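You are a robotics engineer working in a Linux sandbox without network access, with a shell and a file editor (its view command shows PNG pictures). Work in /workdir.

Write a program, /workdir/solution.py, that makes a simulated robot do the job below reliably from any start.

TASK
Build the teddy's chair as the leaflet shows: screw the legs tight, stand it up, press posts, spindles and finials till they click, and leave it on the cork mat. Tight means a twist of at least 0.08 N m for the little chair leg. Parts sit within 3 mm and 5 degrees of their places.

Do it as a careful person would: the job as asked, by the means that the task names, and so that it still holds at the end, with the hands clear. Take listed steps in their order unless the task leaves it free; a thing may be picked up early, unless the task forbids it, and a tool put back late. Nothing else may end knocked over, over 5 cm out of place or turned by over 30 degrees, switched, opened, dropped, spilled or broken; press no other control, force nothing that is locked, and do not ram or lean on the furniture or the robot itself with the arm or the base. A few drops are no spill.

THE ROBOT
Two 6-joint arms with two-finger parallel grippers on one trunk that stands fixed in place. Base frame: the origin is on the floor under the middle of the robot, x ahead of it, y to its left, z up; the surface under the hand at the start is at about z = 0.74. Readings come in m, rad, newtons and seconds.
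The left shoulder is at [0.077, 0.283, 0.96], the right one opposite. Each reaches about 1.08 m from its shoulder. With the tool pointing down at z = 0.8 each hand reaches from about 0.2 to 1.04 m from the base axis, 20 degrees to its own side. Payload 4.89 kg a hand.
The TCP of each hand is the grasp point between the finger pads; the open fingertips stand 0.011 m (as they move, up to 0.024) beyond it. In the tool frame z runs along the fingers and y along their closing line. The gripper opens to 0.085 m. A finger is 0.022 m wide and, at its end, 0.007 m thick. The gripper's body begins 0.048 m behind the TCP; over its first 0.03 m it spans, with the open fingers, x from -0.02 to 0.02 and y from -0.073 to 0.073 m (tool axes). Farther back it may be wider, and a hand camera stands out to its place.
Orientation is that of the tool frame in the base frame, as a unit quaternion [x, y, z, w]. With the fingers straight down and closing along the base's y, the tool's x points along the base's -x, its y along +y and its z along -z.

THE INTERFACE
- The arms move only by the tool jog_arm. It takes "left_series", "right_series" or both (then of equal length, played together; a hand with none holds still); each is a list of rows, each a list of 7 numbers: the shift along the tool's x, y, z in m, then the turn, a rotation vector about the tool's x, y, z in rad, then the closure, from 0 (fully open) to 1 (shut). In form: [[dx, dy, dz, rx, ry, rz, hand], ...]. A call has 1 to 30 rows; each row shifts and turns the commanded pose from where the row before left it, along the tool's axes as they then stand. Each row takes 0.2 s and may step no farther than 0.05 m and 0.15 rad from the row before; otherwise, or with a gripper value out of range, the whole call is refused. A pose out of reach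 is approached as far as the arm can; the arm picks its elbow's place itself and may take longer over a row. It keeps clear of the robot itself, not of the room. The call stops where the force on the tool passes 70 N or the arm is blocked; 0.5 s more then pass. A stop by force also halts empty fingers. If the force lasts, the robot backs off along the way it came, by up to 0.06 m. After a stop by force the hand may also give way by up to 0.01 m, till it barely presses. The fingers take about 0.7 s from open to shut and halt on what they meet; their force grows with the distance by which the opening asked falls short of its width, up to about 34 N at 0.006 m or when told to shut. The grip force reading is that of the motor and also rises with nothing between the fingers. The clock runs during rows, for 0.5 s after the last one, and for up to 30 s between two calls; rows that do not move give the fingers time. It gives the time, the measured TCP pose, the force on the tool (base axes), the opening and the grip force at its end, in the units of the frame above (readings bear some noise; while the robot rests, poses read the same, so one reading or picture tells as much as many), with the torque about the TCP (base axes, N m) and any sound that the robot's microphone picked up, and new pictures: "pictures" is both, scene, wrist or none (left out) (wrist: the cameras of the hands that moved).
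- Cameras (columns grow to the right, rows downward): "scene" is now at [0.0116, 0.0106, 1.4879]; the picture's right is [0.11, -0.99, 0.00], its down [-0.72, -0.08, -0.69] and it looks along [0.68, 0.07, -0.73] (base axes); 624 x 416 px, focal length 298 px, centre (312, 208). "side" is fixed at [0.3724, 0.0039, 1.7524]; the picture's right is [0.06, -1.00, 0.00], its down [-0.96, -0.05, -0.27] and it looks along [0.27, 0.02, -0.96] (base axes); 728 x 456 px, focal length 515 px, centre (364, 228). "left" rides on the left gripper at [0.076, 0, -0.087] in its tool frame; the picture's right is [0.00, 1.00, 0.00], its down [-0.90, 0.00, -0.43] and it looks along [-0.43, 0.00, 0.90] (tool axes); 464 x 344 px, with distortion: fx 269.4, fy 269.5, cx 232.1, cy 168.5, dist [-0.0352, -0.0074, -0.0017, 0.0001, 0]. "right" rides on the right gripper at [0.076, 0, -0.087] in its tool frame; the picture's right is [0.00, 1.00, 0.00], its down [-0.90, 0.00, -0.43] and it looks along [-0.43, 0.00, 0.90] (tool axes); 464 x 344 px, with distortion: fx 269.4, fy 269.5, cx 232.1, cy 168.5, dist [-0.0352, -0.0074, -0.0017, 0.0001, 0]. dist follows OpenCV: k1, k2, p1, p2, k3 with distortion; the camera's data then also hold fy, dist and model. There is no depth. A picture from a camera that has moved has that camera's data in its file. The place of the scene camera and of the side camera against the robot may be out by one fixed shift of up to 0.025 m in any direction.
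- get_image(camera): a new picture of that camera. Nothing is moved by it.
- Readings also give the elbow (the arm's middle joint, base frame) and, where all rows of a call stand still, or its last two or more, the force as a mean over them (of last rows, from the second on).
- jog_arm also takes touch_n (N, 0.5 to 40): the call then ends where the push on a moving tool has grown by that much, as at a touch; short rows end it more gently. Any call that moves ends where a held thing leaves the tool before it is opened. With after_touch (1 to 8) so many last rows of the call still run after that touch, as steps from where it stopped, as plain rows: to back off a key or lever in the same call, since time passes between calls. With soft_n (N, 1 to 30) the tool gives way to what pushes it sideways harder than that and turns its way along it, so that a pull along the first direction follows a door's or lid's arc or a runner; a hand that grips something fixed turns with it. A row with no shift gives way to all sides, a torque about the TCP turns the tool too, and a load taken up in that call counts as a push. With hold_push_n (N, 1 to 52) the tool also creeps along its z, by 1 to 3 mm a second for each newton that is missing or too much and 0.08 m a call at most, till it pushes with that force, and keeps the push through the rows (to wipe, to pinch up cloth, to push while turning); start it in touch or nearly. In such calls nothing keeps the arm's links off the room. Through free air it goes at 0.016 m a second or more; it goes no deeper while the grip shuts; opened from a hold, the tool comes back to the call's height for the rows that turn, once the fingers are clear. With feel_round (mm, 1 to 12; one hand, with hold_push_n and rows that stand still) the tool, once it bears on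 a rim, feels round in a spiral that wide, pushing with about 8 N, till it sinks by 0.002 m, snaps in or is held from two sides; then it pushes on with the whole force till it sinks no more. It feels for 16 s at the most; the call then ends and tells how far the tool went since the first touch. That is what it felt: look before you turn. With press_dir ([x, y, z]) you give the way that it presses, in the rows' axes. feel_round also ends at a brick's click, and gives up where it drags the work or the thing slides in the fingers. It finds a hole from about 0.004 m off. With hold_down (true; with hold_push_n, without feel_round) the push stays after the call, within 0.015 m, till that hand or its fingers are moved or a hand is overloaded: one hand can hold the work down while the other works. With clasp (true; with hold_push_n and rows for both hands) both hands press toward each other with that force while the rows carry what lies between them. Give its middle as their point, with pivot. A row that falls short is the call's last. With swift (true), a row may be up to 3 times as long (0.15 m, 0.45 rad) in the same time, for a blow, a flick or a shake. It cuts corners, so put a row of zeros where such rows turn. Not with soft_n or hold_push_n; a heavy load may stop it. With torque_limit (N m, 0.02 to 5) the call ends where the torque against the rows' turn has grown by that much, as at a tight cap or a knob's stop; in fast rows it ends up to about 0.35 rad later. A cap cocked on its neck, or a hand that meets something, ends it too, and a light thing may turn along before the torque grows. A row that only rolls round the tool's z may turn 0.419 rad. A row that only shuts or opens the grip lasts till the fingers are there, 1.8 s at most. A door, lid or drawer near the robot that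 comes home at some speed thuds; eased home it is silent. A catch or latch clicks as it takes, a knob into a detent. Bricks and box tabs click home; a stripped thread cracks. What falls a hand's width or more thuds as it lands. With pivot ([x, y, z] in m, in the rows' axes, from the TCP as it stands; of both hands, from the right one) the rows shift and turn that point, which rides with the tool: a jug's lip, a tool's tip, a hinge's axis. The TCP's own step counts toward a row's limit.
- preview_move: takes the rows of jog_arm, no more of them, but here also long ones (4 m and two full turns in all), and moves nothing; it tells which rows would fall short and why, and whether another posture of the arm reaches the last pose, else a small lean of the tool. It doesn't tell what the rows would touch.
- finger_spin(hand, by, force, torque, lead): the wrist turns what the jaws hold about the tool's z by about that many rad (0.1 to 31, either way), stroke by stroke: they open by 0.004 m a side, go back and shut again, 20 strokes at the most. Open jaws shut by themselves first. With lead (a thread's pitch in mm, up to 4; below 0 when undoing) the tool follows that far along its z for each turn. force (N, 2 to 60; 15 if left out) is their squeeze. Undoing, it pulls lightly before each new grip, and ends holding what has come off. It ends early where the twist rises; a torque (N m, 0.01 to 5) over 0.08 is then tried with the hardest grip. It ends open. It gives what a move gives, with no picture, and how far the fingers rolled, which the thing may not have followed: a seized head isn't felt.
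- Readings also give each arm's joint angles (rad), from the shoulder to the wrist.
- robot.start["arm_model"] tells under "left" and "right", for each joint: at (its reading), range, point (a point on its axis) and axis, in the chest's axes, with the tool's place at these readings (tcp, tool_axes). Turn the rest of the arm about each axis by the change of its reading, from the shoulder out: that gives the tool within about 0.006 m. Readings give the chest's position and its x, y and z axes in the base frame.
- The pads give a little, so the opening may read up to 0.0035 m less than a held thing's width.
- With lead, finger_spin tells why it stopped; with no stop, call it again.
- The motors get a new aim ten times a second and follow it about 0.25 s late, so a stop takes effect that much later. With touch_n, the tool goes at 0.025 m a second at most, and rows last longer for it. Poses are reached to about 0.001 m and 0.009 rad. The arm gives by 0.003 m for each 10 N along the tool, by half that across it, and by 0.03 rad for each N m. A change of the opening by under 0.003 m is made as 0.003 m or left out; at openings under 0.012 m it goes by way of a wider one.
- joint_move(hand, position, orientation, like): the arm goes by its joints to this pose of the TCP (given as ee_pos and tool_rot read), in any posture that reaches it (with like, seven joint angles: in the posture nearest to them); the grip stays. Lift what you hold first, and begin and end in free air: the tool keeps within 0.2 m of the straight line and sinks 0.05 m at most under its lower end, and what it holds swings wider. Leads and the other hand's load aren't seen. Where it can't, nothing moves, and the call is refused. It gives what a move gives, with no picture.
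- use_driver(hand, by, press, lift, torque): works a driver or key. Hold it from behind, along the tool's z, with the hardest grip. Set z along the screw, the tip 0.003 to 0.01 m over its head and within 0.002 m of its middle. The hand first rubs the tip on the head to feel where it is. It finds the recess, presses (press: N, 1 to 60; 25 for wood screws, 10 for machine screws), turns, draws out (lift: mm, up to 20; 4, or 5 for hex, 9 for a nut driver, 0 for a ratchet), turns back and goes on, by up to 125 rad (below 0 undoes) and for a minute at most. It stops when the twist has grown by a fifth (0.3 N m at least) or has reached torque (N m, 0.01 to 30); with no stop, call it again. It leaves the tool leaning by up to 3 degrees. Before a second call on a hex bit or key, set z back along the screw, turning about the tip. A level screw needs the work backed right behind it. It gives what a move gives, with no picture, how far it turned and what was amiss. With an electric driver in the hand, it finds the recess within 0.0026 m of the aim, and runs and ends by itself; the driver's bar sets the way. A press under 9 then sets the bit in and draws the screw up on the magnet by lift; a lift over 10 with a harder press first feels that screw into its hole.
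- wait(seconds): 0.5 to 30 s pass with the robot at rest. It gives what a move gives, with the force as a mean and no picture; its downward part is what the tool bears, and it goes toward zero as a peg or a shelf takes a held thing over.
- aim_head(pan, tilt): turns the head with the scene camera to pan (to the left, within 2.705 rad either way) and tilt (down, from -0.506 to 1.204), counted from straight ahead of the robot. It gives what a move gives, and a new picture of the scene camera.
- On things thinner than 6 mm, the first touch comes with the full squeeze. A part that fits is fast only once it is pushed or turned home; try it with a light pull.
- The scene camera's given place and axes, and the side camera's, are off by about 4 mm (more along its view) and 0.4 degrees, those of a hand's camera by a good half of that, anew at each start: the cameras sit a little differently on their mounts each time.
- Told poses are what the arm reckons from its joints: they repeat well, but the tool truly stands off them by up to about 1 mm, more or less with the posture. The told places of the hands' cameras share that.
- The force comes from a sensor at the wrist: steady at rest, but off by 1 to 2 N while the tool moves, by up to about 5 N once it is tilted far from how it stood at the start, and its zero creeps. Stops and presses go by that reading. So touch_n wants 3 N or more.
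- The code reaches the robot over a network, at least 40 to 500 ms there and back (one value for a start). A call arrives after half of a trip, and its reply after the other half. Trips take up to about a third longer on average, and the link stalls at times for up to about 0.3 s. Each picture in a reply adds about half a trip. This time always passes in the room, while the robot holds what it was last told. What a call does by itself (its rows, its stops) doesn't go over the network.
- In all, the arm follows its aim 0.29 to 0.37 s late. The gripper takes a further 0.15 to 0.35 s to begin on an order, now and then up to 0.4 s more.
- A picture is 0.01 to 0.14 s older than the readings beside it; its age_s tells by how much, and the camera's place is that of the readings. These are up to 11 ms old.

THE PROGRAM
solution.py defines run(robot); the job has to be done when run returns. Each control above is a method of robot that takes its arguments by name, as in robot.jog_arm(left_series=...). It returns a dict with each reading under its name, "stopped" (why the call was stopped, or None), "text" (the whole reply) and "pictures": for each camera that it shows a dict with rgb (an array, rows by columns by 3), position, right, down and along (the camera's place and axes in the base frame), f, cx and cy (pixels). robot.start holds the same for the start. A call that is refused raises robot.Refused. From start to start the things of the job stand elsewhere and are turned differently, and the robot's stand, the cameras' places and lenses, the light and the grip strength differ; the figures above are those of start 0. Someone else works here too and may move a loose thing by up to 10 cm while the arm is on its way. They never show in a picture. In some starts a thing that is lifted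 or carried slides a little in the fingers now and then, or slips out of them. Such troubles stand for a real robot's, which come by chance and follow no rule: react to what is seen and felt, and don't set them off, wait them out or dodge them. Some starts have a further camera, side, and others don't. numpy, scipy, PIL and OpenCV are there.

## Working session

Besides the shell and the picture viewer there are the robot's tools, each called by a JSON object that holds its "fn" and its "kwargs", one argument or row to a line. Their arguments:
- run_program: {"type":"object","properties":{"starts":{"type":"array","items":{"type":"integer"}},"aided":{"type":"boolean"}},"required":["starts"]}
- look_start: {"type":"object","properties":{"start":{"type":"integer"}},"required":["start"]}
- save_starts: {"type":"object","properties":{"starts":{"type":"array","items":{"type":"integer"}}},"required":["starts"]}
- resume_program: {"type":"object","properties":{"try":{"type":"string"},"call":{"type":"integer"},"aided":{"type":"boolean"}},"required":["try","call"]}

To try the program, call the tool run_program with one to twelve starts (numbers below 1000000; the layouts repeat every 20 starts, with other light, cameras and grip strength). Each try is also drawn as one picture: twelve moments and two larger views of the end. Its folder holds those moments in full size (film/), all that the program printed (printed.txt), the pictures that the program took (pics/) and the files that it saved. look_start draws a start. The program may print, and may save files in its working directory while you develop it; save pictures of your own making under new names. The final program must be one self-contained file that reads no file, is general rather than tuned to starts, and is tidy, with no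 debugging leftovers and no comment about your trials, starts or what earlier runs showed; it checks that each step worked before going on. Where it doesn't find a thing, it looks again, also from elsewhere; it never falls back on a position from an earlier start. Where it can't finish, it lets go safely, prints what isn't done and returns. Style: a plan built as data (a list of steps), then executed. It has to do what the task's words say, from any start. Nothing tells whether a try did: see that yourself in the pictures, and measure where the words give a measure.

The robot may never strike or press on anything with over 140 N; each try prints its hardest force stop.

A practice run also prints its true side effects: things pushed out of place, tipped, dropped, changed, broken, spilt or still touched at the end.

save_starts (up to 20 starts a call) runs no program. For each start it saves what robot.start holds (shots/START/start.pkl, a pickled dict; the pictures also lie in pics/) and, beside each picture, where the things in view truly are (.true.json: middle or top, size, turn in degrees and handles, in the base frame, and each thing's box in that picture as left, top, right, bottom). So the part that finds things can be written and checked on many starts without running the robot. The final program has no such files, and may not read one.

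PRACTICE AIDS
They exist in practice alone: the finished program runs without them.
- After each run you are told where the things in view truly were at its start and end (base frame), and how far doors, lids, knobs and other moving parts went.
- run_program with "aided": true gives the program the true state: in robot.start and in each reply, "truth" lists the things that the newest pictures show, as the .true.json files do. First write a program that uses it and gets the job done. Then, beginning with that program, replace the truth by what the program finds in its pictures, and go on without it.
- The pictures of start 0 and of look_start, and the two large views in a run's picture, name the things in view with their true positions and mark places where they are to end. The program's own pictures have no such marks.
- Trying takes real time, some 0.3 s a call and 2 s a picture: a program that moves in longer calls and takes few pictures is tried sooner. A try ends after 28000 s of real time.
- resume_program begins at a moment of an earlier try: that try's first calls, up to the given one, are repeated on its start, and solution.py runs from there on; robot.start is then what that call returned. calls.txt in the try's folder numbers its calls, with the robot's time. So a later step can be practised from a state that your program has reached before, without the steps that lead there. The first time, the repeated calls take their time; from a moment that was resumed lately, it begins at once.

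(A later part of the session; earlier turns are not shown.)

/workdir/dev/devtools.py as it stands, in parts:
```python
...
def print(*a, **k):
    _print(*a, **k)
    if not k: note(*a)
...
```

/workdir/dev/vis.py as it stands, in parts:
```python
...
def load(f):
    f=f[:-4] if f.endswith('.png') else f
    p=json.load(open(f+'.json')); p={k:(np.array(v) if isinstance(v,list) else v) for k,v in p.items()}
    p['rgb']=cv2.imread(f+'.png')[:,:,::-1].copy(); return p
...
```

```bash
cd /workdir; cat dev/p7_fitting.py dev/p8_job.py
```

```text
# ---------------------------------------------------------------- fitting a part

STROKE, SLOW_STROKE = 2.8, 1.3
THREAD_TURN, FREE_TURN, THREAD_DEPTH = 25.1, 24.3, 4 * MM
TIGHT_TWIST = 0.13
SNAP_DEPTH = 2 * MM


class Fitter(Handler):
    """Puts parts on the chair."""

    def tool_at_home(self, part):
        return self.seat @ part.home @ self.arms[part.hand].held.inverse()

    def follow_load(self, arm, view):
        """Sees how the part now sits in the fingers."""
        kind, frame = arm.load.kind, view.tool @ arm.held
        if kind is LEG:
            fit = fit_outline([view], Model.of(LEG_COLLAR_SHAPE), frame, SHIFT, (2.5, 1.5, 1))
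            log("collar", fit.share, (fit.frame.origin - frame.origin) / MM)
            frame = fit.frame if fit.share > 0.5 else frame
        elif not kind.round:
            model = Model.of(kind.shape)
            frame, _ = search_outline([view], model, [frame], grid(24 * MM, 0, 0, step=MM) @ frame.axes.T)
            fit = fit_outline([view], model, frame, (0, 1, 4, 5), (3, 1.5, 1))
            log("held", round(fit.share, 2), fit.shares, arm.held.origin / MM, (view.tool @ arm.held).local(fit.frame.origin) / MM, fit.frame.angle_to(frame))
            check(fit.share > 0.45, f"the {kind.name} does not sit well in the hand")
            if kind is ARMREST:
                frame = fit_outline([view], Model.of(kind.shape, groups=slice(2, 4)), fit.frame, SHIFT, (1, 0.8)).frame
            else:
                slide = (view.tool @ arm.held).local(fit.frame.origin) * [1, 0, 0]
                frame = view.tool @ arm.held @ Frame(slide * (abs(slide[0]) > 1.5 * MM))
        arm.held = view.tool.inverse() @ frame
        truth(arm)

    def bring(self, part):
        """Holds the part a little over its place, with both freshly seen; gives the force in free air."""
        arm, kind = self.arms[part.hand], part.kind
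        for _ in range(2):
            self.carry(arm, arm.within_reach(self.tool_at_home(part).raised(kind.lead + kind.slack)))
            view = arm.look()
            if self.follow_seat(arm, view):
                break
        else:
            raise Trouble("the seat is not seen well enough")
        self.follow_load(arm, view)
        free, above = arm.reading("force")[2], self.tool_at_home(part).raised(kind.lead + 5 * MM)
        arm.move(arm.within_reach(above.raised(kind.slack - 8 * MM)), pace=0.02)
        if not arm.creep_to(above, touch=4, pace=2.5 * MM):
            arm.settle(above, arm.held.origin, 0.35 * MM if kind is LEG else 0.6 * MM, tries=8)
        return free

    def set_in(self, part, rest):
        """Brings the part and lowers it until it rests about so high over its place, or clicks."""
        arm, clicks = self.arms[part.hand], self.body.clicks
        free = self.bring(part)
        home = self.tool_at_home(part).origin[2]

        def is_in():
            return self.body.clicks > clicks or touched and arm.tool.origin[2] < home + rest + 2.5 * MM

        touched = arm.reading("force")[2] > free + 4 or arm.lower_to(home - 3 * MM)
        log("touch", touched, (arm.tool.origin - self.tool_at_home(part).origin) / MM)
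        if touched and not is_in() and arm.tool.origin[2] < home + part.kind.lead + 3 * MM:
            arm.play([arm.row()] * 6, hold_push_n=8, feel_round=3)
            log("felt", (arm.tool.origin - self.tool_at_home(part).origin) / MM)
        if not is_in():
            if part.kind.round:
                self.gauge(part)
            raise Trouble(f"the {part.kind.name} did not go in")
        return free

    def gauge(self, part):
        """Touches down beside the part's place, to feel how far it sticks out of the fingers."""
        arm = self.arms[part.hand]
        place = self.seat @ part.home
        inward = self.seat.axes @ unit(part.home.origin * ([0, -1, 0] if part.kind is FINIAL else [-1, -1, 0]))
        arm.slide(UP * (part.kind.lead + 6 * MM), 6 * MM)
        arm.slide(inward * 16 * MM, 6 * MM)
        if arm.lower_to(self.tool_at_home(part).origin[2] - 12 * MM):
            slide = arm.tool(arm.held.origin)[2] + part.kind.shape.bottom - place.origin[2]
            log("gauge", slide / MM)
            if abs(slide) > 1.5 * MM:
                arm.held = arm.held.raised(slide)

    def take_by_leg(self, arm, leg, yaw):
        """Grips a leg of the upturned chair, with the tool so turned against the seat."""
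        grip = Frame(leg.home(LEG.grip.origin), pointing_down(yaw))
        arm.aim_opening(45 * MM)
        view = self.look_from(arm, arm.within_reach((self.seat @ grip).raised(85 * MM)))
        check(self.follow_seat(arm, view), "the seat has moved")
        arm.move((self.seat @ grip).raised(70 * MM), pace=0.025)
        check(not arm.creep_to(self.seat @ grip, touch=6), "something is in the way of a leg")
        arm.settle(self.seat @ grip)
        return abs(arm.grip(0) - LEG.width) < 2.5 * MM

    def screw_in(self, part):
        """Turns a leg in, stroke by stroke and the last of it slowly, until the twist stops the hand."""
        self.fetch(part)
        arm = self.arms[part.hand]
        if part.fitted:
            held = self.take_by_leg(arm, part, 0)
        else:
            self.set_in(part, THREAD_DEPTH)
            part.fitted, part.turned, arm.load, held = True, 0.0, None, True
        home = self.seat @ part.home @ LEG.grip
        for _ in range(10):
            if not held:
                part.stray, part.fitted, part.lost = self.frame_of(part), False, True
                raise Trouble("a leg did not stay in its hole")
            start = arm.roll
            fast = np.clip(FREE_TURN - part.turned, 0, abs(STROKE - start))
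            slow = min(abs(STROKE - start) - fast, SLOW_STROKE)
            stopped = arm.play(arm.rolling(fast) + arm.rolling(slow, 0.08), hold_push_n=9,
                               torque_limit=TIGHT_TWIST)["stopped"]
            part.turned += arm.roll - start
            log("turned", round(part.turned, 2), (arm.tool.origin - home.origin) / MM, arm.reading("ft_torque"), stopped)
            if stopped and arm.tool.origin[2] < home.origin[2] + 2 * MM:
                if part.turned > FREE_TURN + 0.5 or not fast:
                    return self.let_go(arm, part)
                part.turned = max(part.turned, FREE_TURN)
            arm.grip(30 * MM)
            arm.play([arm.row()] + arm.rolling(-STROKE - arm.roll))
            rise = THREAD_DEPTH * max(0, 1 - part.turned / THREAD_TURN)
            arm.settle(Frame(home.origin + UP * rise, pointing_down(arm.tool.yaw)))
            held = abs(arm.grip(0) - LEG.width) < 2.5 * MM
        raise Trouble("a leg did not come tight")

    def press_in(self, part):
        """Presses the part until it clicks: by the grip, then with shut fingers on its top."""
        self.fetch(part)
        arm, clicks = self.arms[part.hand], self.body.clicks
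        if not part.fitted:
            free = self.set_in(part, SNAP_DEPTH)
            self.press(arm, (13, 21), clicks, free)
            part.fitted = True
            self.let_go(arm, part)
        if self.body.clicks == clicks:
            top = part.home @ part.kind.grip.at_height(part.kind.shape.top + FINGER_REACH)
            arm.aim_opening(40 * MM)
            view = self.look_from(arm, arm.within_reach((self.seat @ top).raised(16 * MM)))
            check(self.follow_seat(arm, view), "the chair has moved")
            top = self.seat @ top
            arm.grip(0)
            arm.move(top.raised(8 * MM))
            arm.settle(top.raised(8 * MM))
            free = arm.reading("force")[2]
            if not arm.lower_to(top.origin[2] - 4 * MM):
                part.stray, part.fitted, part.lost = self.frame_of(part), False, True
                raise Trouble(f"the {part.kind.name} is not in its place")
            self.press(arm, (25, 33, 42, 52), clicks, free)
            arm.slide(UP * 20 * MM, 10 * MM)
        check(self.body.clicks > clicks, f"the {part.kind.name} did not click")

    def press(self, arm, forces, clicks, free):
        for force in forces:
            if self.body.clicks > clicks:
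                break
            arm.push(force)
            log("push", force, arm.tool.origin / MM, arm.reading("force"))
        arm.ease_off(free)

    def thread_on(self, part):
        """Lowers an armrest over its back post, aiming through its hole, and onto its arm post."""
        self.fetch(part)
        if part.fitted:
            return
        arm = self.arms[part.hand]
        self.bring(part)
        post = self.seat @ part.home @ Frame(BIG_HOLE - UP * ARMREST_HEIGHT)

        def over(height, aside=(0, 0)):
            return post @ Frame([*aside, height] - BIG_HOLE) @ arm.held.inverse()

        def height():
            return post.local(arm.tool(hole))[2]

        hole = arm.held(BIG_HOLE)
        arm.lower_to(over(140 * MM).origin[2], touch=3)
        view = arm.look()
        self.follow_load(arm, view)
        hole = arm.held(BIG_HOLE)
        peg = Model.of(POST_HEAD_SHAPE, [(ARMREST_SHAPE, view.tool @ arm.held)])
        fit = fit_outline([view], peg, post, SHIFT, (1.5, 1, 0.8))
        log("peg", round(fit.share, 2), post.local(fit.frame.origin) / MM)
        if fit.share > 0.6 and post.distance_to(fit.frame) < 1.5 * MM:
            post = fit.frame
        arm.lower_to(over(RAIL_HEIGHT + 3 * MM).origin[2], touch=3)
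        angles = np.radians(np.arange(0, 360, 60))
        for aside in [(0, 0), (0, 0), *0.6 * MM * np.c_[np.cos(angles), np.sin(angles)]]:
            arm.settle(over(RAIL_HEIGHT + 2.5 * MM, aside), hole, 0.25 * MM, tries=10)
            free, blocked = arm.upward_force(), False
            while height() > RAIL_HEIGHT - 2.5 * MM and not blocked:
                blocked = arm.upward_force(0.8 * MM) - free > 1.2
                trace("step", post.local(arm.tool(hole)) / MM)
            log("thread", post.local(arm.tool(hole)) / MM, blocked)
            if not blocked:
                break
            arm.slide(UP * 2.5 * MM, 3 * MM)
        check(not blocked, "an armrest does not pass over its post")
        for _ in range(3):
            arm.lower_to(over(ARMREST_HEIGHT - 3 * MM).origin[2], touch=3, pace=2 * MM)
            log("down", post.local(arm.tool(hole)) / MM, arm.reading("force")[2] - free)
            if height() < ARMREST_HEIGHT + 2 * MM:
                break
        check(height() < ARMREST_HEIGHT + 2 * MM, "an armrest did not go down onto its posts")
        self.press(arm, (8,), self.body.clicks, free)
        part.fitted = True
        self.let_go(arm, part)

    def lay_on(self, part):
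        """Sets the top rail onto the posts and spindles."""
        self.fetch(part)
        if part.fitted:
            return
        arm = self.arms[part.hand]
        free = self.set_in(part, 0.0)
        self.press(arm, (10,), self.body.clicks, free)
        part.fitted = True
        self.let_go(arm, part)


# ---------------------------------------------------------------- moving the whole chair

ELBOW_UP = [0.0, 0.0, 0.0, 1.8, 1.8, 1.57, 0.0]
HAND_LEVEL = [0.0, 0.0, 0.0, 2.0, 0.4, -1.57, 1.57]
LEVEL_STATION = np.array([0.55, 0.35, PARKING_HEIGHT])
SEAT_EDGE = mm(45, 0, -9)


class Job(Fitter):
    """Moves and turns the chair, looks it over, and puts things right after trouble."""

    def draw_near(self):
        """Brings the seat nearer where the left arm could not work at all of its holes."""
        arm, place = self.left, self.seat
        far = min(self.parts[:4], key=lambda leg: arm.spare_reach(place(leg.home.origin)))
        hover = place @ far.home @ LEG.grip.raised(LEG.lead + 25 * MM)
        shift = arm.within_reach(hover, 12 * MM).origin - hover.origin
        if np.linalg.norm(shift) < 3 * MM:
            return
        check(self.take_by_leg(arm, self.parts[0], 40), "the hand did not get a good hold of a leg")
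        self.carry_chair(arm, self.seat.shifted(shift), 8 * MM)
        self.release_chair(arm)

    def standing_place(self):
        """Where on the mat both arms reach the standing chair, its back toward the robot."""
        shifts = grid(60 * MM, 60 * MM, 0, step=5 * MM)
        places = []
        for yaw in range(145, 190, 5):
            chair = Frame.level(self.mat.origin + UP * (LEG_SHAPE.top + SEAT_THICKNESS), yaw)
            spare = np.min([self.arms[part.hand].spare_reach(
                chair(part.home.origin) + UP * (part.kind.hold + part.kind.lead + 22 * MM) + shifts)
                for part in self.parts[4:]], axis=0)
            merit = self.border(chair, shifts) + 3 * np.minimum(spare - 14 * MM, 0) - abs(yaw - 165) * 0.2 * MM
            places.append((merit.max(), chair.shifted(shifts[np.argmax(merit)])))
        return max(places, key=lambda place: place[0])[1]

    def lift_by_leg(self, hanging):
        """The right hand takes the upturned chair by a front leg and brings it to this frame."""
        arm, options = self.right, []
        for leg, side, change in itertools.product(self.parts[0:3:2], (90, -90), (0, -360)):
            yaw = np.degrees(np.arctan2(*leg.home.origin[1::-1])) + side
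            change += (hanging.yaw - self.seat.yaw) % 360
            grip = Frame(leg.home(LEG.grip.origin), pointing_down(yaw))
            start, end = (arm.posture(seat @ grip) for seat in (self.seat, hanging))
            twists = start.twist, start.twist + change + wrap(end.twist - start.twist - change)
            options.append((np.abs(twists).max() + 180 * (min(start.spare, end.spare) < 10 * MM), leg, yaw, change))
        worst, leg, yaw, change = min(options, key=lambda option: option[0])
        log("hang", worst, yaw, change)
        check(self.take_by_leg(arm, leg, yaw), "the hand did not get a good hold of a leg")
        self.left.swing_to(Frame(LEVEL_STATION, pointing_down(-20, 90) @ turn("z", 90)), HAND_LEVEL)
        self.lift_chair(arm, 30 * MM)
        start = self.seat.at_height(hanging.origin[2])
        arm.move(*[Frame.level(start.origin + share * (hanging.origin - start.origin), start.yaw + share * change)
                   @ arm.held.inverse() for share in np.linspace(0, 1, 7)], pace=0.025)

    def stand_up(self):
        """The right hand lifts the chair by a leg; the left takes the seat's edge and turns it over."""
        left, right = self.left, self.right
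        if not self.standing:
            chair = self.place = self.standing_place()
            hanging = chair.at_height(0.88)
            self.lift_by_leg(hanging)
            edge = Frame(hanging(SEAT_EDGE), pointing_down(chair.yaw - 180, 90) @ turn("z", 90))
            left.aim_opening(60 * MM)
            left.move(edge.backed(0.1).at_height(PARKING_HEIGHT), edge.backed(0.1))
            left.look(); truth()
            check(not right.is_empty, "the right hand lost the chair")
            left.move(edge, pace=0.02)
            check(abs(left.grip(0) - SEAT_THICKNESS) < 2.5 * MM, "the left hand did not get hold of the seat")
            log("grip", left.opening, left.reading("force"), right.reading("force")); truth()
            left.has_chair, left.held, right.has_chair = True, edge.inverse() @ hanging @ OTHER_FACE, False
            right.grip(45 * MM)
            right.back_off(80 * MM)
            self.park(right)
            left.move(edge.at_height(0.93), pace=0.02)
            left.play([left.row(spin=(0, 0, np.pi / 20))] * 20)
            log("rolled", left.opening); truth()
            above = (chair @ left.held.inverse()).raised(10 * MM)
            left.move(above, pace=0.02)
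            left.settle(above, tolerance=MM)
            self.standing = True
            self.lower_chair(left, chair)
            self.release_chair(left)
            self.swing_upright(left)
        self.find_seat(right)

    def swing_upright(self, arm):
        """Brings the level hand back to its usual posture."""
        rolled = 90 * np.sign(arm.tool.axes[2, 1] * (pointing_down(0, 90) @ turn("z", 90))[2, 1])
        arm.move(arm.tool.at_height(max(PARKING_HEIGHT, self.skyline() + 0.1)),
                 Frame(LEVEL_STATION, pointing_down(-20, 90) @ turn("z", rolled)))
        arm.swing_to(Frame([0.5, 0.5, PARKING_HEIGHT], pointing_down()), ELBOW_UP)

    def inspect(self):
        """Sees that the chair stands in its place on the mat, and takes the hands clear."""
        self.find_seat(self.left)
        if not self.is_in_place():
            self.put_chair_back()
            self.find_seat(self.left)
        self.park(self.left)
        truth()
        check(self.border(self.seat)[0] > 0, "the chair does not stand on the mat")

    def recover(self):
        """Takes stock after trouble and gets the hands clear; a chair held at rest stays held."""
        for arm in sorted(self.arms.values(), key=lambda arm: bool(arm.load or arm.has_chair)):
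            arm.rest()
            arm.misses += 1
            if arm.load and arm.is_empty:
                arm.load.stray, arm.load.lost, arm.load = self.frame_of(arm.load), True, None
            if arm.has_chair:
                chair = arm.tool @ arm.held
                if self.standing and not arm.is_empty and arm.tool.tilt > 170 and chair.distance_to(self.seat) < 8 * MM:
                    continue
                self.seat = Frame.level(chair.origin, chair.yaw).at_height(self.seat.origin[2])
                if not arm.is_empty:
                    arm.lower_to(TABLE, pace=3 * MM)
                arm.has_chair = False
            self.withdraw(arm)

    def withdraw(self, arm):
        if not arm.load and arm.closure > 0.99:
            arm.grip(arm.opening + 14 * MM)
        if abs(arm.tool.tilt - 90) < 20:
            arm.back_off(90 * MM)
            self.swing_upright(arm)
        elif not arm.load and arm.tool.tilt < 170:
            arm.back_off(70 * MM)
        if self.seat and self.clear_height(arm) > arm.tool.origin[2]:
            arm.move(arm.tool.raised(20 * MM), arm.within_reach(arm.tool.at_height(self.clear_height(arm))), pace=0.015)

    def stand_down(self):
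        """Puts down whatever the hands have, and takes them clear."""
        for arm in self.arms.values():
            if arm.load:
                self.lay_aside(arm)
        if self.chair_holder():
            self.put_chair_back()
        for arm in self.arms.values():
            self.park(arm)


# ---------------------------------------------------------------- the plan

Step = namedtuple("Step", "name action arguments")
ATTEMPTS = 10


def make_plan(job):
    ways = {LEG: ("screw in", job.screw_in), ARMREST: ("put on", job.thread_on), RAIL: ("put on", job.lay_on)}
    fitting = []
    for number, part in enumerate(job.parts, 1):
        verb, action = ways.get(part.kind, ("press in", job.press_in))
        fitting.append(Step(f"{verb} part {number} ({part.kind.name})", action, (part,)))
    return [
        Step("find the mat and the trays", job.survey, ()),
        Step("set up the right camera", job.calibrate, ("right",)),
        Step("find the right tray", job.find_tray, ("right",)),
        Step("set up the left camera", job.calibrate, ("left",)),
        Step("find the left tray", job.find_tray, ("left",)),
        fitting[0],
        Step("bring the seat within reach", job.draw_near, ()),
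        *fitting[1:4],
        Step("stand the chair up", job.stand_up, ()),
        *fitting[4:],
        Step("look the chair over", job.inspect, ()),
    ]


def carry_out(job, step, troubled=False):
    """Tries the step until it has worked; tells whether it did."""
    for arm in job.arms.values():
        arm.dead_ends = []
    for _ in range(ATTEMPTS):
        try:
            if troubled:
                job.recover()
            step.action(*step.arguments)
            return True
        except Trouble as trouble:
            troubled = True
            print(f"{step.name}: {trouble}")
            log("TROUBLE"); truth(wide=True)
    return False


def run(robot):
    job = Job(robot)
    plan = make_plan(job)
    start = restore(job)
    for index, step in enumerate(plan):
        if index < start: continue
        DEV["index"] = index
        log("STEP", index, step.name)
        if not carry_out(job, step):
            carry_out(job, Step("let go", job.stand_down, ()), troubled=True)
            print("Not done:", "; ".join(step.name for step in plan[index:]))
            return
        checkpoint(index + 1)
        if index >= DEV.get("last", 99): return
    print("The chair is built and stands on the mat.")
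```

```bash
cd /workdir; cat dev/devtools.py dev/off.py dev/cases.py tmp/s1.py tmp/n1.py tmp/tail.py; cat dev/show.sh dev/views.py
```

```text
import pickle, time
np.set_printoptions(precision=2, suppress=True, linewidth=250, legacy="1.25")
DEV = {"job": None, "calls": 0, "truth": [], "t0": time.time()}
_print = print
def note(*a): _print(*a, file=open("log.txt", "a"))
def print(*a, **k):
    _print(*a, **k)
    if not k: note(*a)
def log(*a):
    j = DEV["job"]
    note(f"#{DEV['calls']} t={j.body.readings['time_s']}", *a)
def trace(*a):
    print(f"#{DEV['calls']}", *a, file=open("trace.txt", "a"))
def _c(t): return np.array(t.get("centre", t.get("top")))
def truth(arm=None, wide=False):
    j = DEV["job"]
    if "truth" not in j.body.robot.start: return
    if arm is not None:
        f = arm.tool @ arm.held; sh = arm.load.kind.shape
        c = f([0, 0, (sh.top + sh.bottom + (8 * MM if arm.load.kind is RAIL else 0)) / 2])
        near = [t for t in DEV["truth"] if np.linalg.norm(_c(t) - c) < 0.04 and t["name"].split()[-1] == arm.load.kind.name.split()[-1]]
        seat = [t for t in DEV["truth"] if "seat" in t["name"]]
        note("    TRUEHELD", [((_c(t) - c) @ arm.tool.axes / MM, t.get("tilt")) for t in near], "seat", [((_c(t) - j.seat.origin) / MM, round(wrap(t["yaw"] + 90 - j.seat.yaw, 180), 1), t.get("tilt")) for t in seat])
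        return
    r = j.body.do("get_image", camera="scene")
    c = j.seat.origin
    note("    TRUE", [(t["name"].split()[-1], [int(round(v*1000)) for v in _c(t)], t["yaw"], t.get("tilt")) for t in r["truth"] if wide or (np.hypot(*(_c(t)-c)[:2]) < 0.15 and (j.parts[-1].fitted or t["name"].split()[-1] in ("seat", "mat")))])
_do = Body.do
def _counted(self, control, **kw):
    DEV["calls"] += 1
    r = _do(self, control, **kw)
    if r.get("truth"): DEV["truth"] = r["truth"]
    for l in r["text"].split("\n"):
        if any(w in l.lower() for w in ("sound", "click", "thud", "crack", "heard", "slid", "left the")): log("TEXT", l[:200])
    return r
Body.do = _counted
_look = Arm.look
def _saved(self, *a, **k):
    v = _look(self, *a, **k)
    pickle.dump({"side": self.side, "picture": self.body.readings["pictures"][self.side], "tool": (self.tool.origin, self.tool.axes), "mount": (self.mount.origin, self.mount.axes), "opening": self.opening, "truth": DEV["truth"], "tag": DEV.get("tag"), "state": _state()}, open(f"v{DEV['calls']:04d}.pkl", "wb"))
    return v
Arm.look = _saved
def _plain(x):
    if isinstance(x, Frame): return ("F", x.origin.tolist(), x.axes.tolist())
    if isinstance(x, np.ndarray): return ("A", x.tolist())
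    if isinstance(x, Part): return ("P", DEV["job"].parts.index(x))
    if isinstance(x, dict): return {k: _plain(v) for k, v in x.items()}
    if isinstance(x, list): return [_plain(v) for v in x]
    if isinstance(x, (np.floating, np.integer, np.bool_)): return x.item()
    return x
def _back(x):
    if isinstance(x, tuple) and x and x[0] == "F": return Frame(x[1], x[2])
    if isinstance(x, tuple) and x and x[0] == "A": return np.array(x[1])
    if isinstance(x, tuple) and x and x[0] == "P": return DEV["job"].parts[x[1]]
    if isinstance(x, dict): return {k: _back(v) for k, v in x.items()}
    if isinstance(x, list): return [_back(v) for v in x]
    return x
def _true_of(part, near=None):
    j = DEV["job"]
    word = {"short post": "arm post"}.get(part.kind.name, part.kind.name)
    T = [t for t in DEV["truth"] if word in t["name"]]
    others = [j.frame_of(p)(p.kind.shape.centre) for p in j.parts if p.kind is part.kind and p is not part]
    return [t for t in T if all(np.linalg.norm(_c(t) - o) > 0.012 for o in others)]
def true_part(part, frame):
    if "truth" not in DEV["job"].body.robot.start: return
    if frame is None:
        DEV["job"].body.do("get_image", camera="scene")
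        T = _true_of(part) or DEV.get("seen", {}).get(part.kind.name, [])
        if T: note("    TRUELOST", DEV["job"].parts.index(part), T[0])
        return
    c = frame(part.kind.shape.centre + UP * 4 * MM * (part.kind is RAIL))
    note("    TRUEPART", [((_c(t) - c) / MM, t["yaw"], t.get("tilt")) for t in _true_of(part) if np.linalg.norm(_c(t) - c) < 0.05], "mine", c / MM, frame.axes @ part.kind.lengthwise, round(frame.tilt))
_suspects, _about = Finder.suspects, Finder.look_about
def _tagged_suspects(self, part):
    DEV["hunting"], DEV["seen"] = part, {}
    try: return _suspects(self, part)
    finally: DEV["hunting"] = None
def _tagged_about(self, arm, place):
    part = DEV.get("hunting")
    DEV["tag"] = ("wide", self.parts.index(part)) if part else None
    try:
        v = _about(self, arm, place)
        if part and _true_of(part): DEV["seen"][part.kind.name] = _true_of(part)
        return v
    finally: DEV["tag"] = None
Finder.suspects, Finder.look_about = _tagged_suspects, _tagged_about
_carry, _move = Bench.carry, Arm.move
def _carrying(self, arm, target):
    DEV["carrying"] = arm
    try: _carry(self, arm, target)
    finally: DEV["carrying"] = None
def _dropping(self, *stops, **kw):
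    """DEV["drops"]: part index -> share of the way to the chair at which the hand lets go"""
    j = DEV["job"]; k = j.parts.index(self.load) if self.load else None
    if DEV.get("carrying") is not self or k not in DEV.get("drops", {}): return _move(self, *stops, **kw)
    share = DEV["drops"].pop(k)
    stops = [self.tool, *stops]
    rows = sum((self.rows(a, b) for a, b in zip(stops, stops[1:])), [])
    n = min(len(rows), int(share * (len(rows) + 1)))
    opened = 1 - (self.opening + 0.012) / 0.085
    rows = (rows + [self.row()] * 4)[:n + 4]
    rows = rows[:max(n - 1, 0)] + [r[:6] + [opened] for r in rows[max(n - 1, 0):]]
    log("INJECT", k, share, n)
    if len(rows) > 30: self.body.do("jog_arm", **{self.side + "_series": rows[:-20]}); rows = rows[-20:]
    self.body.do("jog_arm", **{self.side + "_series": rows})
    self.body.do("jog_arm", **{self.side + "_series": [self.row()[:6] + [opened]] * 4})
    self.body.do("jog_arm", **{self.side + "_series": [self.row()]})
    raise Trouble("DEV drop")
Bench.carry, Arm.move = _carrying, _dropping
_pick, _grip, _hold = Handler.pick, Arm.grip, Arm.take_hold
def _sliding_pick(self, part):
    """DEV["slides"]: part index -> mm by which the hand takes the rod too high"""
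    DEV["slide"] = DEV.get("slides", {}).pop(self.parts.index(part), 0) * MM
    try: _pick(self, part)
    finally: DEV["slide"] = 0
def _sliding_grip(self, opening):
    if DEV.get("slide") and opening == 0:
        self.slide(UP * DEV["slide"], 0.01); log("INJECT slide", DEV["slide"])
        _grip(self, 0); return next(p for p in DEV["job"].parts if not p.fitted).kind.width
    return _grip(self, opening)
def _sliding_hold(self, part, frame, grip):
    _hold(self, part, frame.raised(DEV.get("slide", 0)), grip)
Handler.pick, Arm.grip, Arm.take_hold = _sliding_pick, _sliding_grip, _sliding_hold
def _fields(o, skip): return {k: _plain(v) for k, v in vars(o).items() if k not in skip}
def _state():
    j = DEV["job"]
    return {"job": _fields(j, ("body", "left", "right", "arms", "parts")), "left": _fields(j.left, ("body",)), "right": _fields(j.right, ("body",)),
            "parts": [_fields(p, ("kind", "slot", "home", "tray")) for p in j.parts]}
def _load(job, state):
    DEV["job"] = job
    for o, d in [(job, state["job"]), (job.left, state["left"]), (job.right, state["right"]), *zip(job.parts, state["parts"])]:
        for k, v in d.items(): setattr(o, k, _back(v))
def checkpoint(index):
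    open(f"state_{DEV['calls']:04d}.txt", "w").write(repr((DEV["calls"], index, _state())))
def restore(job):
    DEV["job"] = job
    if "setup" in DEV: DEV["setup"](job)
    if STATE is None: return 0
    DEV["calls"], index, state = STATE
    _load(job, state)
    if job.standing and job.place is None: job.place = job.seat
    return index
# offline helpers
import sys,glob,pickle,time
sys.path.insert(0,'/workdir/dev')
exec(''.join(open(f).read() for f in sorted(glob.glob('/workdir/dev/p[1-3]*.py'))))
from vis import sheet, load, load0
np.set_printoptions(precision=2, suppress=True, linewidth=220)
def log(*a): print(*a)
MOUNT0={'left':Frame(CAMERA_PLACE+mm(-0.08,-0.63,0.09),CAMERA_AXES@Rotation.from_rotvec(np.radians([.22,.11,.24])).as_matrix()),
        'right':Frame(CAMERA_PLACE+mm(.32,-.57,-1.5),CAMERA_AXES@Rotation.from_rotvec(np.radians([.14,.26,-.02])).as_matrix())}
def V(run,n,mount0=False):
    d=pickle.load(open(glob.glob(f'/workdir/runs/{run}/v{int(n):04d}.pkl')[0],'rb'))
    v=View(d['picture'],Frame(*d['tool']),MOUNT0[d['side']] if mount0 else Frame(*d['mount']),d['opening']); v.side=d['side']; v.n=n
    return v
def V0(f):
    p=load0('/workdir/runs/'+f); return View(p)
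def draw(view,items,sc=3,box=None,flip=None):
    im=cv2.resize(np.clip(view.rgb[...,::-1],0,255).astype(np.uint8),None,fx=sc,fy=sc,interpolation=cv2.INTER_CUBIC)
    allp=[]
    for model,frame,*col in items:
        for e in model.outline(frame,view.camera.origin):
            P=frame(e.points); px=(view.project(P)+0.5)*sc-0.5; allp.append(px)
            for q,s in zip(px,view.shows(P)):
                cv2.circle(im,(int(q[0]*16),int(q[1]*16)),14,(col[0] if col else (0,255,0)) if s else (0,0,255),-1,cv2.LINE_AA,4)
    if box=='auto':
        a=np.concatenate(allp); lo=np.maximum(a.min(0)-40,0).astype(int); hi=(a.max(0)+40).astype(int); im=im[lo[1]:hi[1],lo[0]:hi[0]]
    if flip or (flip is None and view.tool is not None): im=im[::-1,::-1]
    return np.ascontiguousarray(im)

def ortho(v,f,xr,yr,res=0.3,z=0):
    x,y=np.meshgrid(np.arange(*xr,res),np.arange(yr[1],yr[0],-res)); P=f(np.stack([x,y,0*x+z],-1)*MM)
    im=np.clip(v.colours(P)[...,::-1],0,255).astype(np.uint8).copy(); ov=im.copy()
    for g in range(int(np.ceil(xr[0]/10))*10,xr[1],10): u=int((g-xr[0])/res); cv2.line(ov,(u,0),(u,im.shape[0]),(255,255,0)); cv2.putText(im,str(g),(u-8,10),0,.3,(255,255,255))
    for g in range(int(np.ceil(yr[0]/10))*10,yr[1],10): u=int((yr[1]-g)/res); cv2.line(ov,(0,u),(im.shape[1],u),(255,255,0)); cv2.putText(im,str(g),(0,u+3),0,.3,(255,255,255))
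    return cv2.addWeighted(im,.85,ov,.15,0)

def M(shape,*blinds): return Model([(shape,Frame())],blinds)
def at(h): return Frame([h[0],h[1],0])
def D(run,n): return pickle.load(open(glob.glob(f'/workdir/runs/{run}/v{int(n):04d}.pkl')[0],'rb'))
def F(x): return Frame(x[1],x[2])
def printed(run): return open((glob.glob(f'/workdir/runs/{run}/log.txt')+glob.glob(f'/workdir/runs/{run}/printed.txt'))[0]).read().split('\n')
def J(run,n):
    """a Job with the state saved in a view, for offline planning"""
    g=globals(); exec(''.join(open(f).read() for f in sorted(glob.glob('/workdir/dev/p[4-9]*.py'))),g)
    d=D(run,n)
    class R: pass
    r=R(); r.start={'time_s':0}
    for s,sg in (('left',1),('right',-1)):
        r.start.update({s+'_gripper_width':0.085,s+'_ee_pos':[0.5,0.5*sg,1.08],s+'_tool_rot':[0,1,0,0]})
    j=Job(r)
    def back(x):
        if isinstance(x,tuple) and x and x[0]=='F': return Frame(x[1],x[2])
        if isinstance(x,tuple) and x and x[0]=='A': return np.array(x[1])
        if isinstance(x,tuple) and x and x[0]=='P': return j.parts[x[1]]
        if isinstance(x,dict): return {k:back(v) for k,v in x.items()}
        return x
    st=d['state']
    for o,dd in [(j,st['job']),(j.left,st['left']),(j.right,st['right']),*zip(j.parts,st['parts'])]:
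        for k,v in dd.items(): setattr(o,k,back(v))
    return j
def true_part(*a): pass
def trace(*a): pass
import glob,pickle,re,ast,numpy as np
def cases(pattern='runs/02[2-9]_start*'):
    """lost-part cases: first group of wide views for each loss, with the true centre and a good close fit if any"""
    out=[]
    for run in sorted(glob.glob('/workdir/'+pattern)):
        try: L=open(run+'/log.txt').read().split('\n')
        except OSError: continue
        files=sorted(glob.glob(run+'/v*.pkl')); wide=[]
        for f in files:
            d=pickle.load(open(f,'rb'))
            if d['tag']: wide.append((int(f[-8:-4]),d['tag'][1]))
        groups=[]
        for n,k in wide:
            if groups and groups[-1][0]==k and n-groups[-1][1][-1]<5: groups[-1][1].append(n)
            else: groups.append((k,[n]))
        last=0; seen=set()
        for i,l in enumerate(L):
            m=re.match(r'#(\d+)',l)
            if m: last=int(m.group(1))
            if 'TRUELOST' in l:
                k=int(l.split()[1]); t=ast.literal_eval(l[l.index('{'):])
                g=[g for g in groups if g[0]==k and g[1][0]>=last]
                key=(k,tuple(np.round(t['centre'],2)))
                if g and key not in seen:
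                    seen.add(key); out.append((run.split('/')[-1],k,g[0][1],t))
    return out
if __name__=='__main__':
    C=cases(); pickle.dump(C,open('/workdir/tmp/cases.pkl','wb'))
    for i,c in enumerate(C): print(i,c[0],c[1],c[2][0],len(c[2]),c[3]['name'],c[3]['centre'],c[3]['yaw'],c[3]['tilt'])
exec(open('/workdir/dev/off.py').read())
C=pickle.load(open('/workdir/tmp/cases.pkl','rb'))
def log(*a):
    if a[0]=='lead': L.append(a)
for i in (map(int,sys.argv[1:]) if sys.argv[1:] else range(len(C))):
    rn,k,ns,t=C[i]; L=[]
    if t['centre'][2]<0.5: continue
    j=J(rn,ns[0]); part=j.parts[k]; kind=part.kind; t0=time.time()
    scans=[Scan(V(rn,n),kind,j.solids([part]),j.seat_solid(),j.floors()[1:]) for n in ns]
    fits=sightings(scans,[j.seat_solid(),*j.floors()],[j.seat_solid(),*j.solids([part]),*j.floors()[2:]])
    c=np.array(t['centre'])
    print(i,kind.name,f'{time.time()-t0:.0f}s',[(float(l[1]),l[4],float(l[5]),np.round((f.frame(kind.shape.centre)-c)/MM)) for l,f in zip(L,fits)],flush=True)
exec(open('/workdir/dev/off.py').read())
C=pickle.load(open('/workdir/tmp/cases.pkl','rb'))
for i in map(int,sys.argv[1:]):
    rn,k,ns,t=C[i]; j=J(rn,ns[0]); part=j.parts[k]; kind=part.kind
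    a=np.radians(t['yaw']+90); fr=kind.along(np.array(t['centre']),np.array([np.cos(a),np.sin(a),0]))
    for arm in j.arms.values():
        for m in ('settle','creep_to','slide'): setattr(arm,m,lambda *a,**k:None)
    j.go=lambda *a:None
    print(i,kind.name,t['centre'],fr.axes@kind.lengthwise,'mat',j.mat); t0=time.time()
    j.plan_grasp(part,fr); print(f'{time.time()-t0:.1f}s'); t0=time.time()
    try: j.nudge(part,fr)
    except Trouble as e: print(e)
    print(f'{time.time()-t0:.1f}s')
def _setup(job):
    import zlib
    seed = zlib.crc32(np.asarray(job.body.robot.start["pictures"]["scene"]["rgb"]).tobytes()) + 2
    rng = np.random.default_rng(seed)
    ks = [rng.integers(0, 4), rng.integers(4, 13), rng.integers(13, 16)]
    DEV["drops"] = {int(k): float(rng.uniform(0.05, 0.95)) for k in ks}
    k = int(rng.choice([k for k in (0, 1, 2, 3, 4, 5, 6, 7, 10, 11, 12) if k not in ks]))
    DEV["slides"] = {k: float(rng.uniform(5, 20 if k in (6, 7) else 36))}
    note("DROPS", DEV["drops"], "SLIDES", DEV["slides"])
DEV["setup"] = _setup
#!/bin/bash
cd /workdir; d=${1:-$(ls -d runs/* | tail -1)}; echo $d; sed 's/array(//g; s/, tilt 0.00//g; s/np.float64//g; s/frame=//; s/ mm, / /g; s/  */ /g; s/; the commanded pose.*//' $d/log.txt | cut -c1-${2:-260}
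import sys,pickle,glob,cv2,numpy as np
# views.py out scale cols run n1 n2 ...
out,sc,cols,run=sys.argv[1],float(sys.argv[2]),int(sys.argv[3]),sys.argv[4]
sys.path.insert(0,'dev'); from vis import sheet
ims=[]
for n in sys.argv[5:]:
    d=pickle.load(open(glob.glob(f'runs/{run}/v{int(n):04d}.pkl')[0],'rb'))
    im=cv2.resize(np.ascontiguousarray(d['picture']['rgb'][::-1,::-1,::-1]),None,fx=sc,fy=sc,interpolation=cv2.INTER_CUBIC)
    cv2.putText(im,f"{n} {d['side']} w={d['opening']}",(5,im.shape[0]-8),0,0.5,(0,255,255),1); ims.append(im)
sheet(out,ims,cols)
```

```bash
cd /workdir; ls runs | tail -20; ls runs/023_start21/pics | head; cat dev/vis.py; grep -h "find seat" runs/023_start2[1-9]/log.txt | sed 's/Fit(frame=//; s/array(//g' | awk '{print}' | cut -c1-200 | grep -o "share=.*shares=\[[0-9. ]*" | sort | head -30
```

```text
022_start16
022_start17
022_start18
022_start6
022_start7
022_start8
022_start9
023_start21
023_start22
023_start23
023_start24
023_start25
023_start26
023_start27
023_start28
023_start29
023_start30
023_start31
023_start32
024_start31
000_left.json
000_left.png
000_right.json
000_right.png
000_scene.json
000_scene.png
000_side.json
000_side.png
003_scene.json
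003_scene.png
import numpy as np, cv2, json
np.set_printoptions(precision=4, suppress=True, linewidth=200)
def load(f):
    f=f[:-4] if f.endswith('.png') else f
    p=json.load(open(f+'.json')); p={k:(np.array(v) if isinstance(v,list) else v) for k,v in p.items()}
    p['rgb']=cv2.imread(f+'.png')[:,:,::-1].copy(); return p
def proj(p,P):
    d=np.asarray(P,float)-p['position']
    z=d@p['along']; x=d@p['right']/z; y=d@p['down']/z
    if 'dist' in p:
        k1,k2,p1,p2,k3=p['dist']; r=x*x+y*y; k=1+r*(k1+r*(k2+r*k3))
        x,y=x*k+2*p1*x*y+p2*(r+2*x*x), y*k+p1*(r+2*y*y)+2*p2*x*y
    return np.stack([p['cx']+p['f']*x,p['cy']+p.get('fy',p['f'])*y],-1)
def ray(p,uv):
    K=np.array([[p['f'],0,p['cx']],[0,p.get('fy',p['f']),p['cy']],[0,0,1.]])
    q=cv2.undistortPoints(np.array(uv,float).reshape(-1,1,2),K,np.array(p.get('dist',np.zeros(5)),float)).reshape(-1,2)
    return q[:,:1]*p['right']+q[:,1:]*p['down']+p['along']
def ortho(p,o,ex,ey,xr,yr,res=0.00025,grid=0.01,off=0.0):
    xs=np.arange(xr[0],xr[1],res); ys=np.arange(yr[1],yr[0],-res)
    P=np.array(o)+xs[None,:,None]*np.array(ex)+ys[:,None,None]*np.array(ey)
    uv=(proj(p,P)-off).astype(np.float32)
    im=cv2.remap(p['rgb'][:,:,::-1].copy(),uv[...,0],uv[...,1],cv2.INTER_CUBIC)
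    if grid:
        ov=im.copy()
        for g in np.arange(np.ceil(xr[0]/grid),xr[1]/grid):
            u=int(round((g*grid-xr[0])/res)); cv2.line(ov,(u,0),(u,im.shape[0]),(255,255,0),1); cv2.putText(im,'%d'%round(g*grid*1000),(u-10,12),0,0.35,(255,255,255),1)
        for g in np.arange(np.ceil(yr[0]/grid),yr[1]/grid):
            v=int(round((yr[1]-g*grid)/res)); cv2.line(ov,(0,v),(im.shape[1],v),(255,255,0),1); cv2.putText(im,'%d'%round(g*grid*1000),(0,v+4),0,0.35,(255,255,255),1)
        im=cv2.addWeighted(im,0.8,ov,0.2,0)
    return im
def sheet(out,ims,cols=2):
    rows=[ims[i:i+cols] for i in range(0,len(ims),cols)]
    W=max(sum(i.shape[1] for i in r) for r in rows); H=sum(max(i.shape[0] for i in r) for r in rows)
    M=np.zeros((H,W,3),np.uint8); y=0
    for r in rows:
        x=0
        for i in r: M[y:y+i.shape[0],x:x+i.shape[1]]=i; x+=i.shape[1]
        y+=max(i.shape[0] for i in r)
    cv2.imwrite(out,M)
from scipy.spatial.transform import Rotation as Rot
CN=np.array([[0,1,0],[-0.90254,0,-0.43061],[-0.43061,0,0.90254]]).T
CAL0={'left':([-0.0758,-0.6346,0.0938],[0.2209,0.1129,0.2391],[-0.5228,-0.9388,-0.6013],[75.7421,0.0116,-86.8007]),
      'right':([0.3222,-0.5661,-1.5064],[0.139,0.2555,-0.0186],[-0.26,1.0252,1.8209],[75.7055,-0.077,-86.3588])}
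def load0(f):
    p=load(f); t,r,w,m=[np.array(v) for v in CAL0['left' if 'left' in f else 'right']]
    C=np.c_[p['right'],p['down'],p['along']]; R=C@CN.T
    P=p['position']-w/1000-R@m/1000
    C=C@Rot.from_rotvec(np.radians(r)).as_matrix()
    p.update(position=P+R@([.076,0,-.087]+t/1000),right=C[:,0],down=C[:,1],along=C[:,2],P=P,R=R); return p
share=0.7062937062937062, shares=[0.75
share=0.7329059829059829, shares=[0.7 
share=0.734375, shares=[0.87
share=0.7345890410958904, shares=[0.73
share=0.7466216216216216, shares=[0.97
share=0.7582846003898636, shares=[0.87
share=0.7584033613445378, shares=[0.86
share=0.7747252747252747, shares=[0.97
share=0.7796208530805687, shares=[0.75
share=0.7884615384615384, shares=[0.94
share=0.7903225806451613, shares=[0.84
share=0.7907488986784141, shares=[0.79
share=0.8026666666666666, shares=[0.97
share=0.8040201005025126, shares=[0.79
share=0.8058419243986255, shares=[0.83
share=0.8092868988391376, shares=[0.68
share=0.8106060606060606, shares=[0.89
share=0.8177215189873418, shares=[0.89
share=0.8178694158075601, shares=[0.79
share=0.8286445012787724, shares=[0.93
share=0.8368983957219251, shares=[0.83
share=0.8368983957219251, shares=[0.97
share=0.8369565217391305, shares=[0.99
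share=0.8397790055248618, shares=[0.89
share=0.8403755868544601, shares=[0.96
share=0.8508771929824561, shares=[0.87
share=0.8532110091743119, shares=[0.93
share=0.8710801393728222, shares=[0.98
share=0.888421052631579, shares=[0.98
share=0.9142857142857143, shares=[0.98
```

```bash
cd /workdir; cat dev/ed.py; python3 dev/cases.py | tail -45; cat shots/3/pics/*scene.true.json | python3 -c "
import json,sys
d=json.load(sys.stdin)
for t in (d if isinstance(d,list) else d.get('things',d)):
    if 'leaf' in str(t): print(t)
"
```

```text
def sub(path, old, new, count=1):
    s=open(path).read(); assert s.count(old)>=1, (path, old[:60]); open(path,'w').write(s.replace(old,new,count))
def between(path, start, end, new):
    s=open(path).read(); a=s.index(start); b=s.index(end,a) if end else len(s); open(path,'w').write(s[:a]+new+s[b:])
0 022_start0 1 93 12 little chair leg [0.909, -0.002, 0.751] -7.0 89
1 022_start0 7 429 12 short arm post [0.686, -0.173, 0.768] -174.0 90
2 022_start0 8 522 12 armrest [0.584, 0.267, 0.745] 82.0 0
3 022_start0 9 638 12 armrest [0.673, 0.521, 0.745] -70.0 0
4 022_start1 2 147 12 little chair leg [0.559, 0.078, 0.751] 161.0 89
5 022_start1 3 259 12 little chair leg [0.764, 0.054, 0.751] -39.0 91
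6 022_start11 0 53 12 little chair leg [0.704, 0.415, 0.818] -80.0 180
7 022_start11 2 190 12 little chair leg [0.518, -0.002, 0.76] -110.0 77
8 022_start11 4 377 12 back post [0.651, -0.029, 0.896] -146.0 90
9 022_start11 7 497 12 short arm post [0.654, -0.17, 0.755] 12.0 101
10 022_start14 0 48 12 little chair leg [0.669, 0.172, 0.768] 78.0 73
11 022_start14 1 156 12 little chair leg [0.68, 0.119, 0.754] -117.0 94
12 022_start15 0 49 12 little chair leg [0.553, 0.2, 0.765] -173.0 73
13 022_start15 1 185 12 little chair leg [0.731, 0.234, 0.784] 149.0 104
14 022_start16 0 50 12 little chair leg [0.194, -0.003, 0.011] 18.0 89
15 022_start17 6 310 12 short arm post [0.645, -0.345, 0.789] -90.0 0
16 022_start17 8 395 12 armrest [0.666, -0.037, 0.892] 39.0 0
17 022_start17 10 527 12 back spindle [0.669, -0.253, 0.757] 6.0 83
18 022_start18 5 280 12 back post [0.81, -0.465, 0.824] -88.0 0
19 022_start6 0 49 12 little chair leg [0.64, 0.001, 0.773] 0.0 89
20 022_start6 2 400 12 little chair leg [0.374, 0.262, 0.011] 124.0 89
21 022_start7 8 357 12 armrest [0.779, 0.349, 0.774] -12.0 66
22 022_start7 12 644 12 back spindle [0.69, -0.126, 0.746] -111.0 91
23 022_start9 0 48 12 little chair leg [0.393, 0.512, 0.011] 118.0 89
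24 023_start23 4 382 12 back post [0.6, -0.092, 0.753] -99.0 90
25 023_start24 0 106 12 little chair leg [0.505, -0.162, 0.011] 63.0 89
26 023_start25 7 524 12 short arm post [0.664, -0.259, 0.769] 19.0 90
27 023_start26 10 623 12 back spindle [0.635, -0.014, 0.932] -80.0 52
28 023_start27 4 502 12 back post [0.997, 0.033, 0.749] -171.0 90
29 023_start27 13 2135 12 top rail [0.713, -0.319, 0.777] -89.0 0
30 023_start29 0 102 12 little chair leg [-0.905, 0.442, 0.011] -141.0 89
31 023_start32 13 667 12 top rail [0.588, -0.241, 0.777] -65.0 0
```

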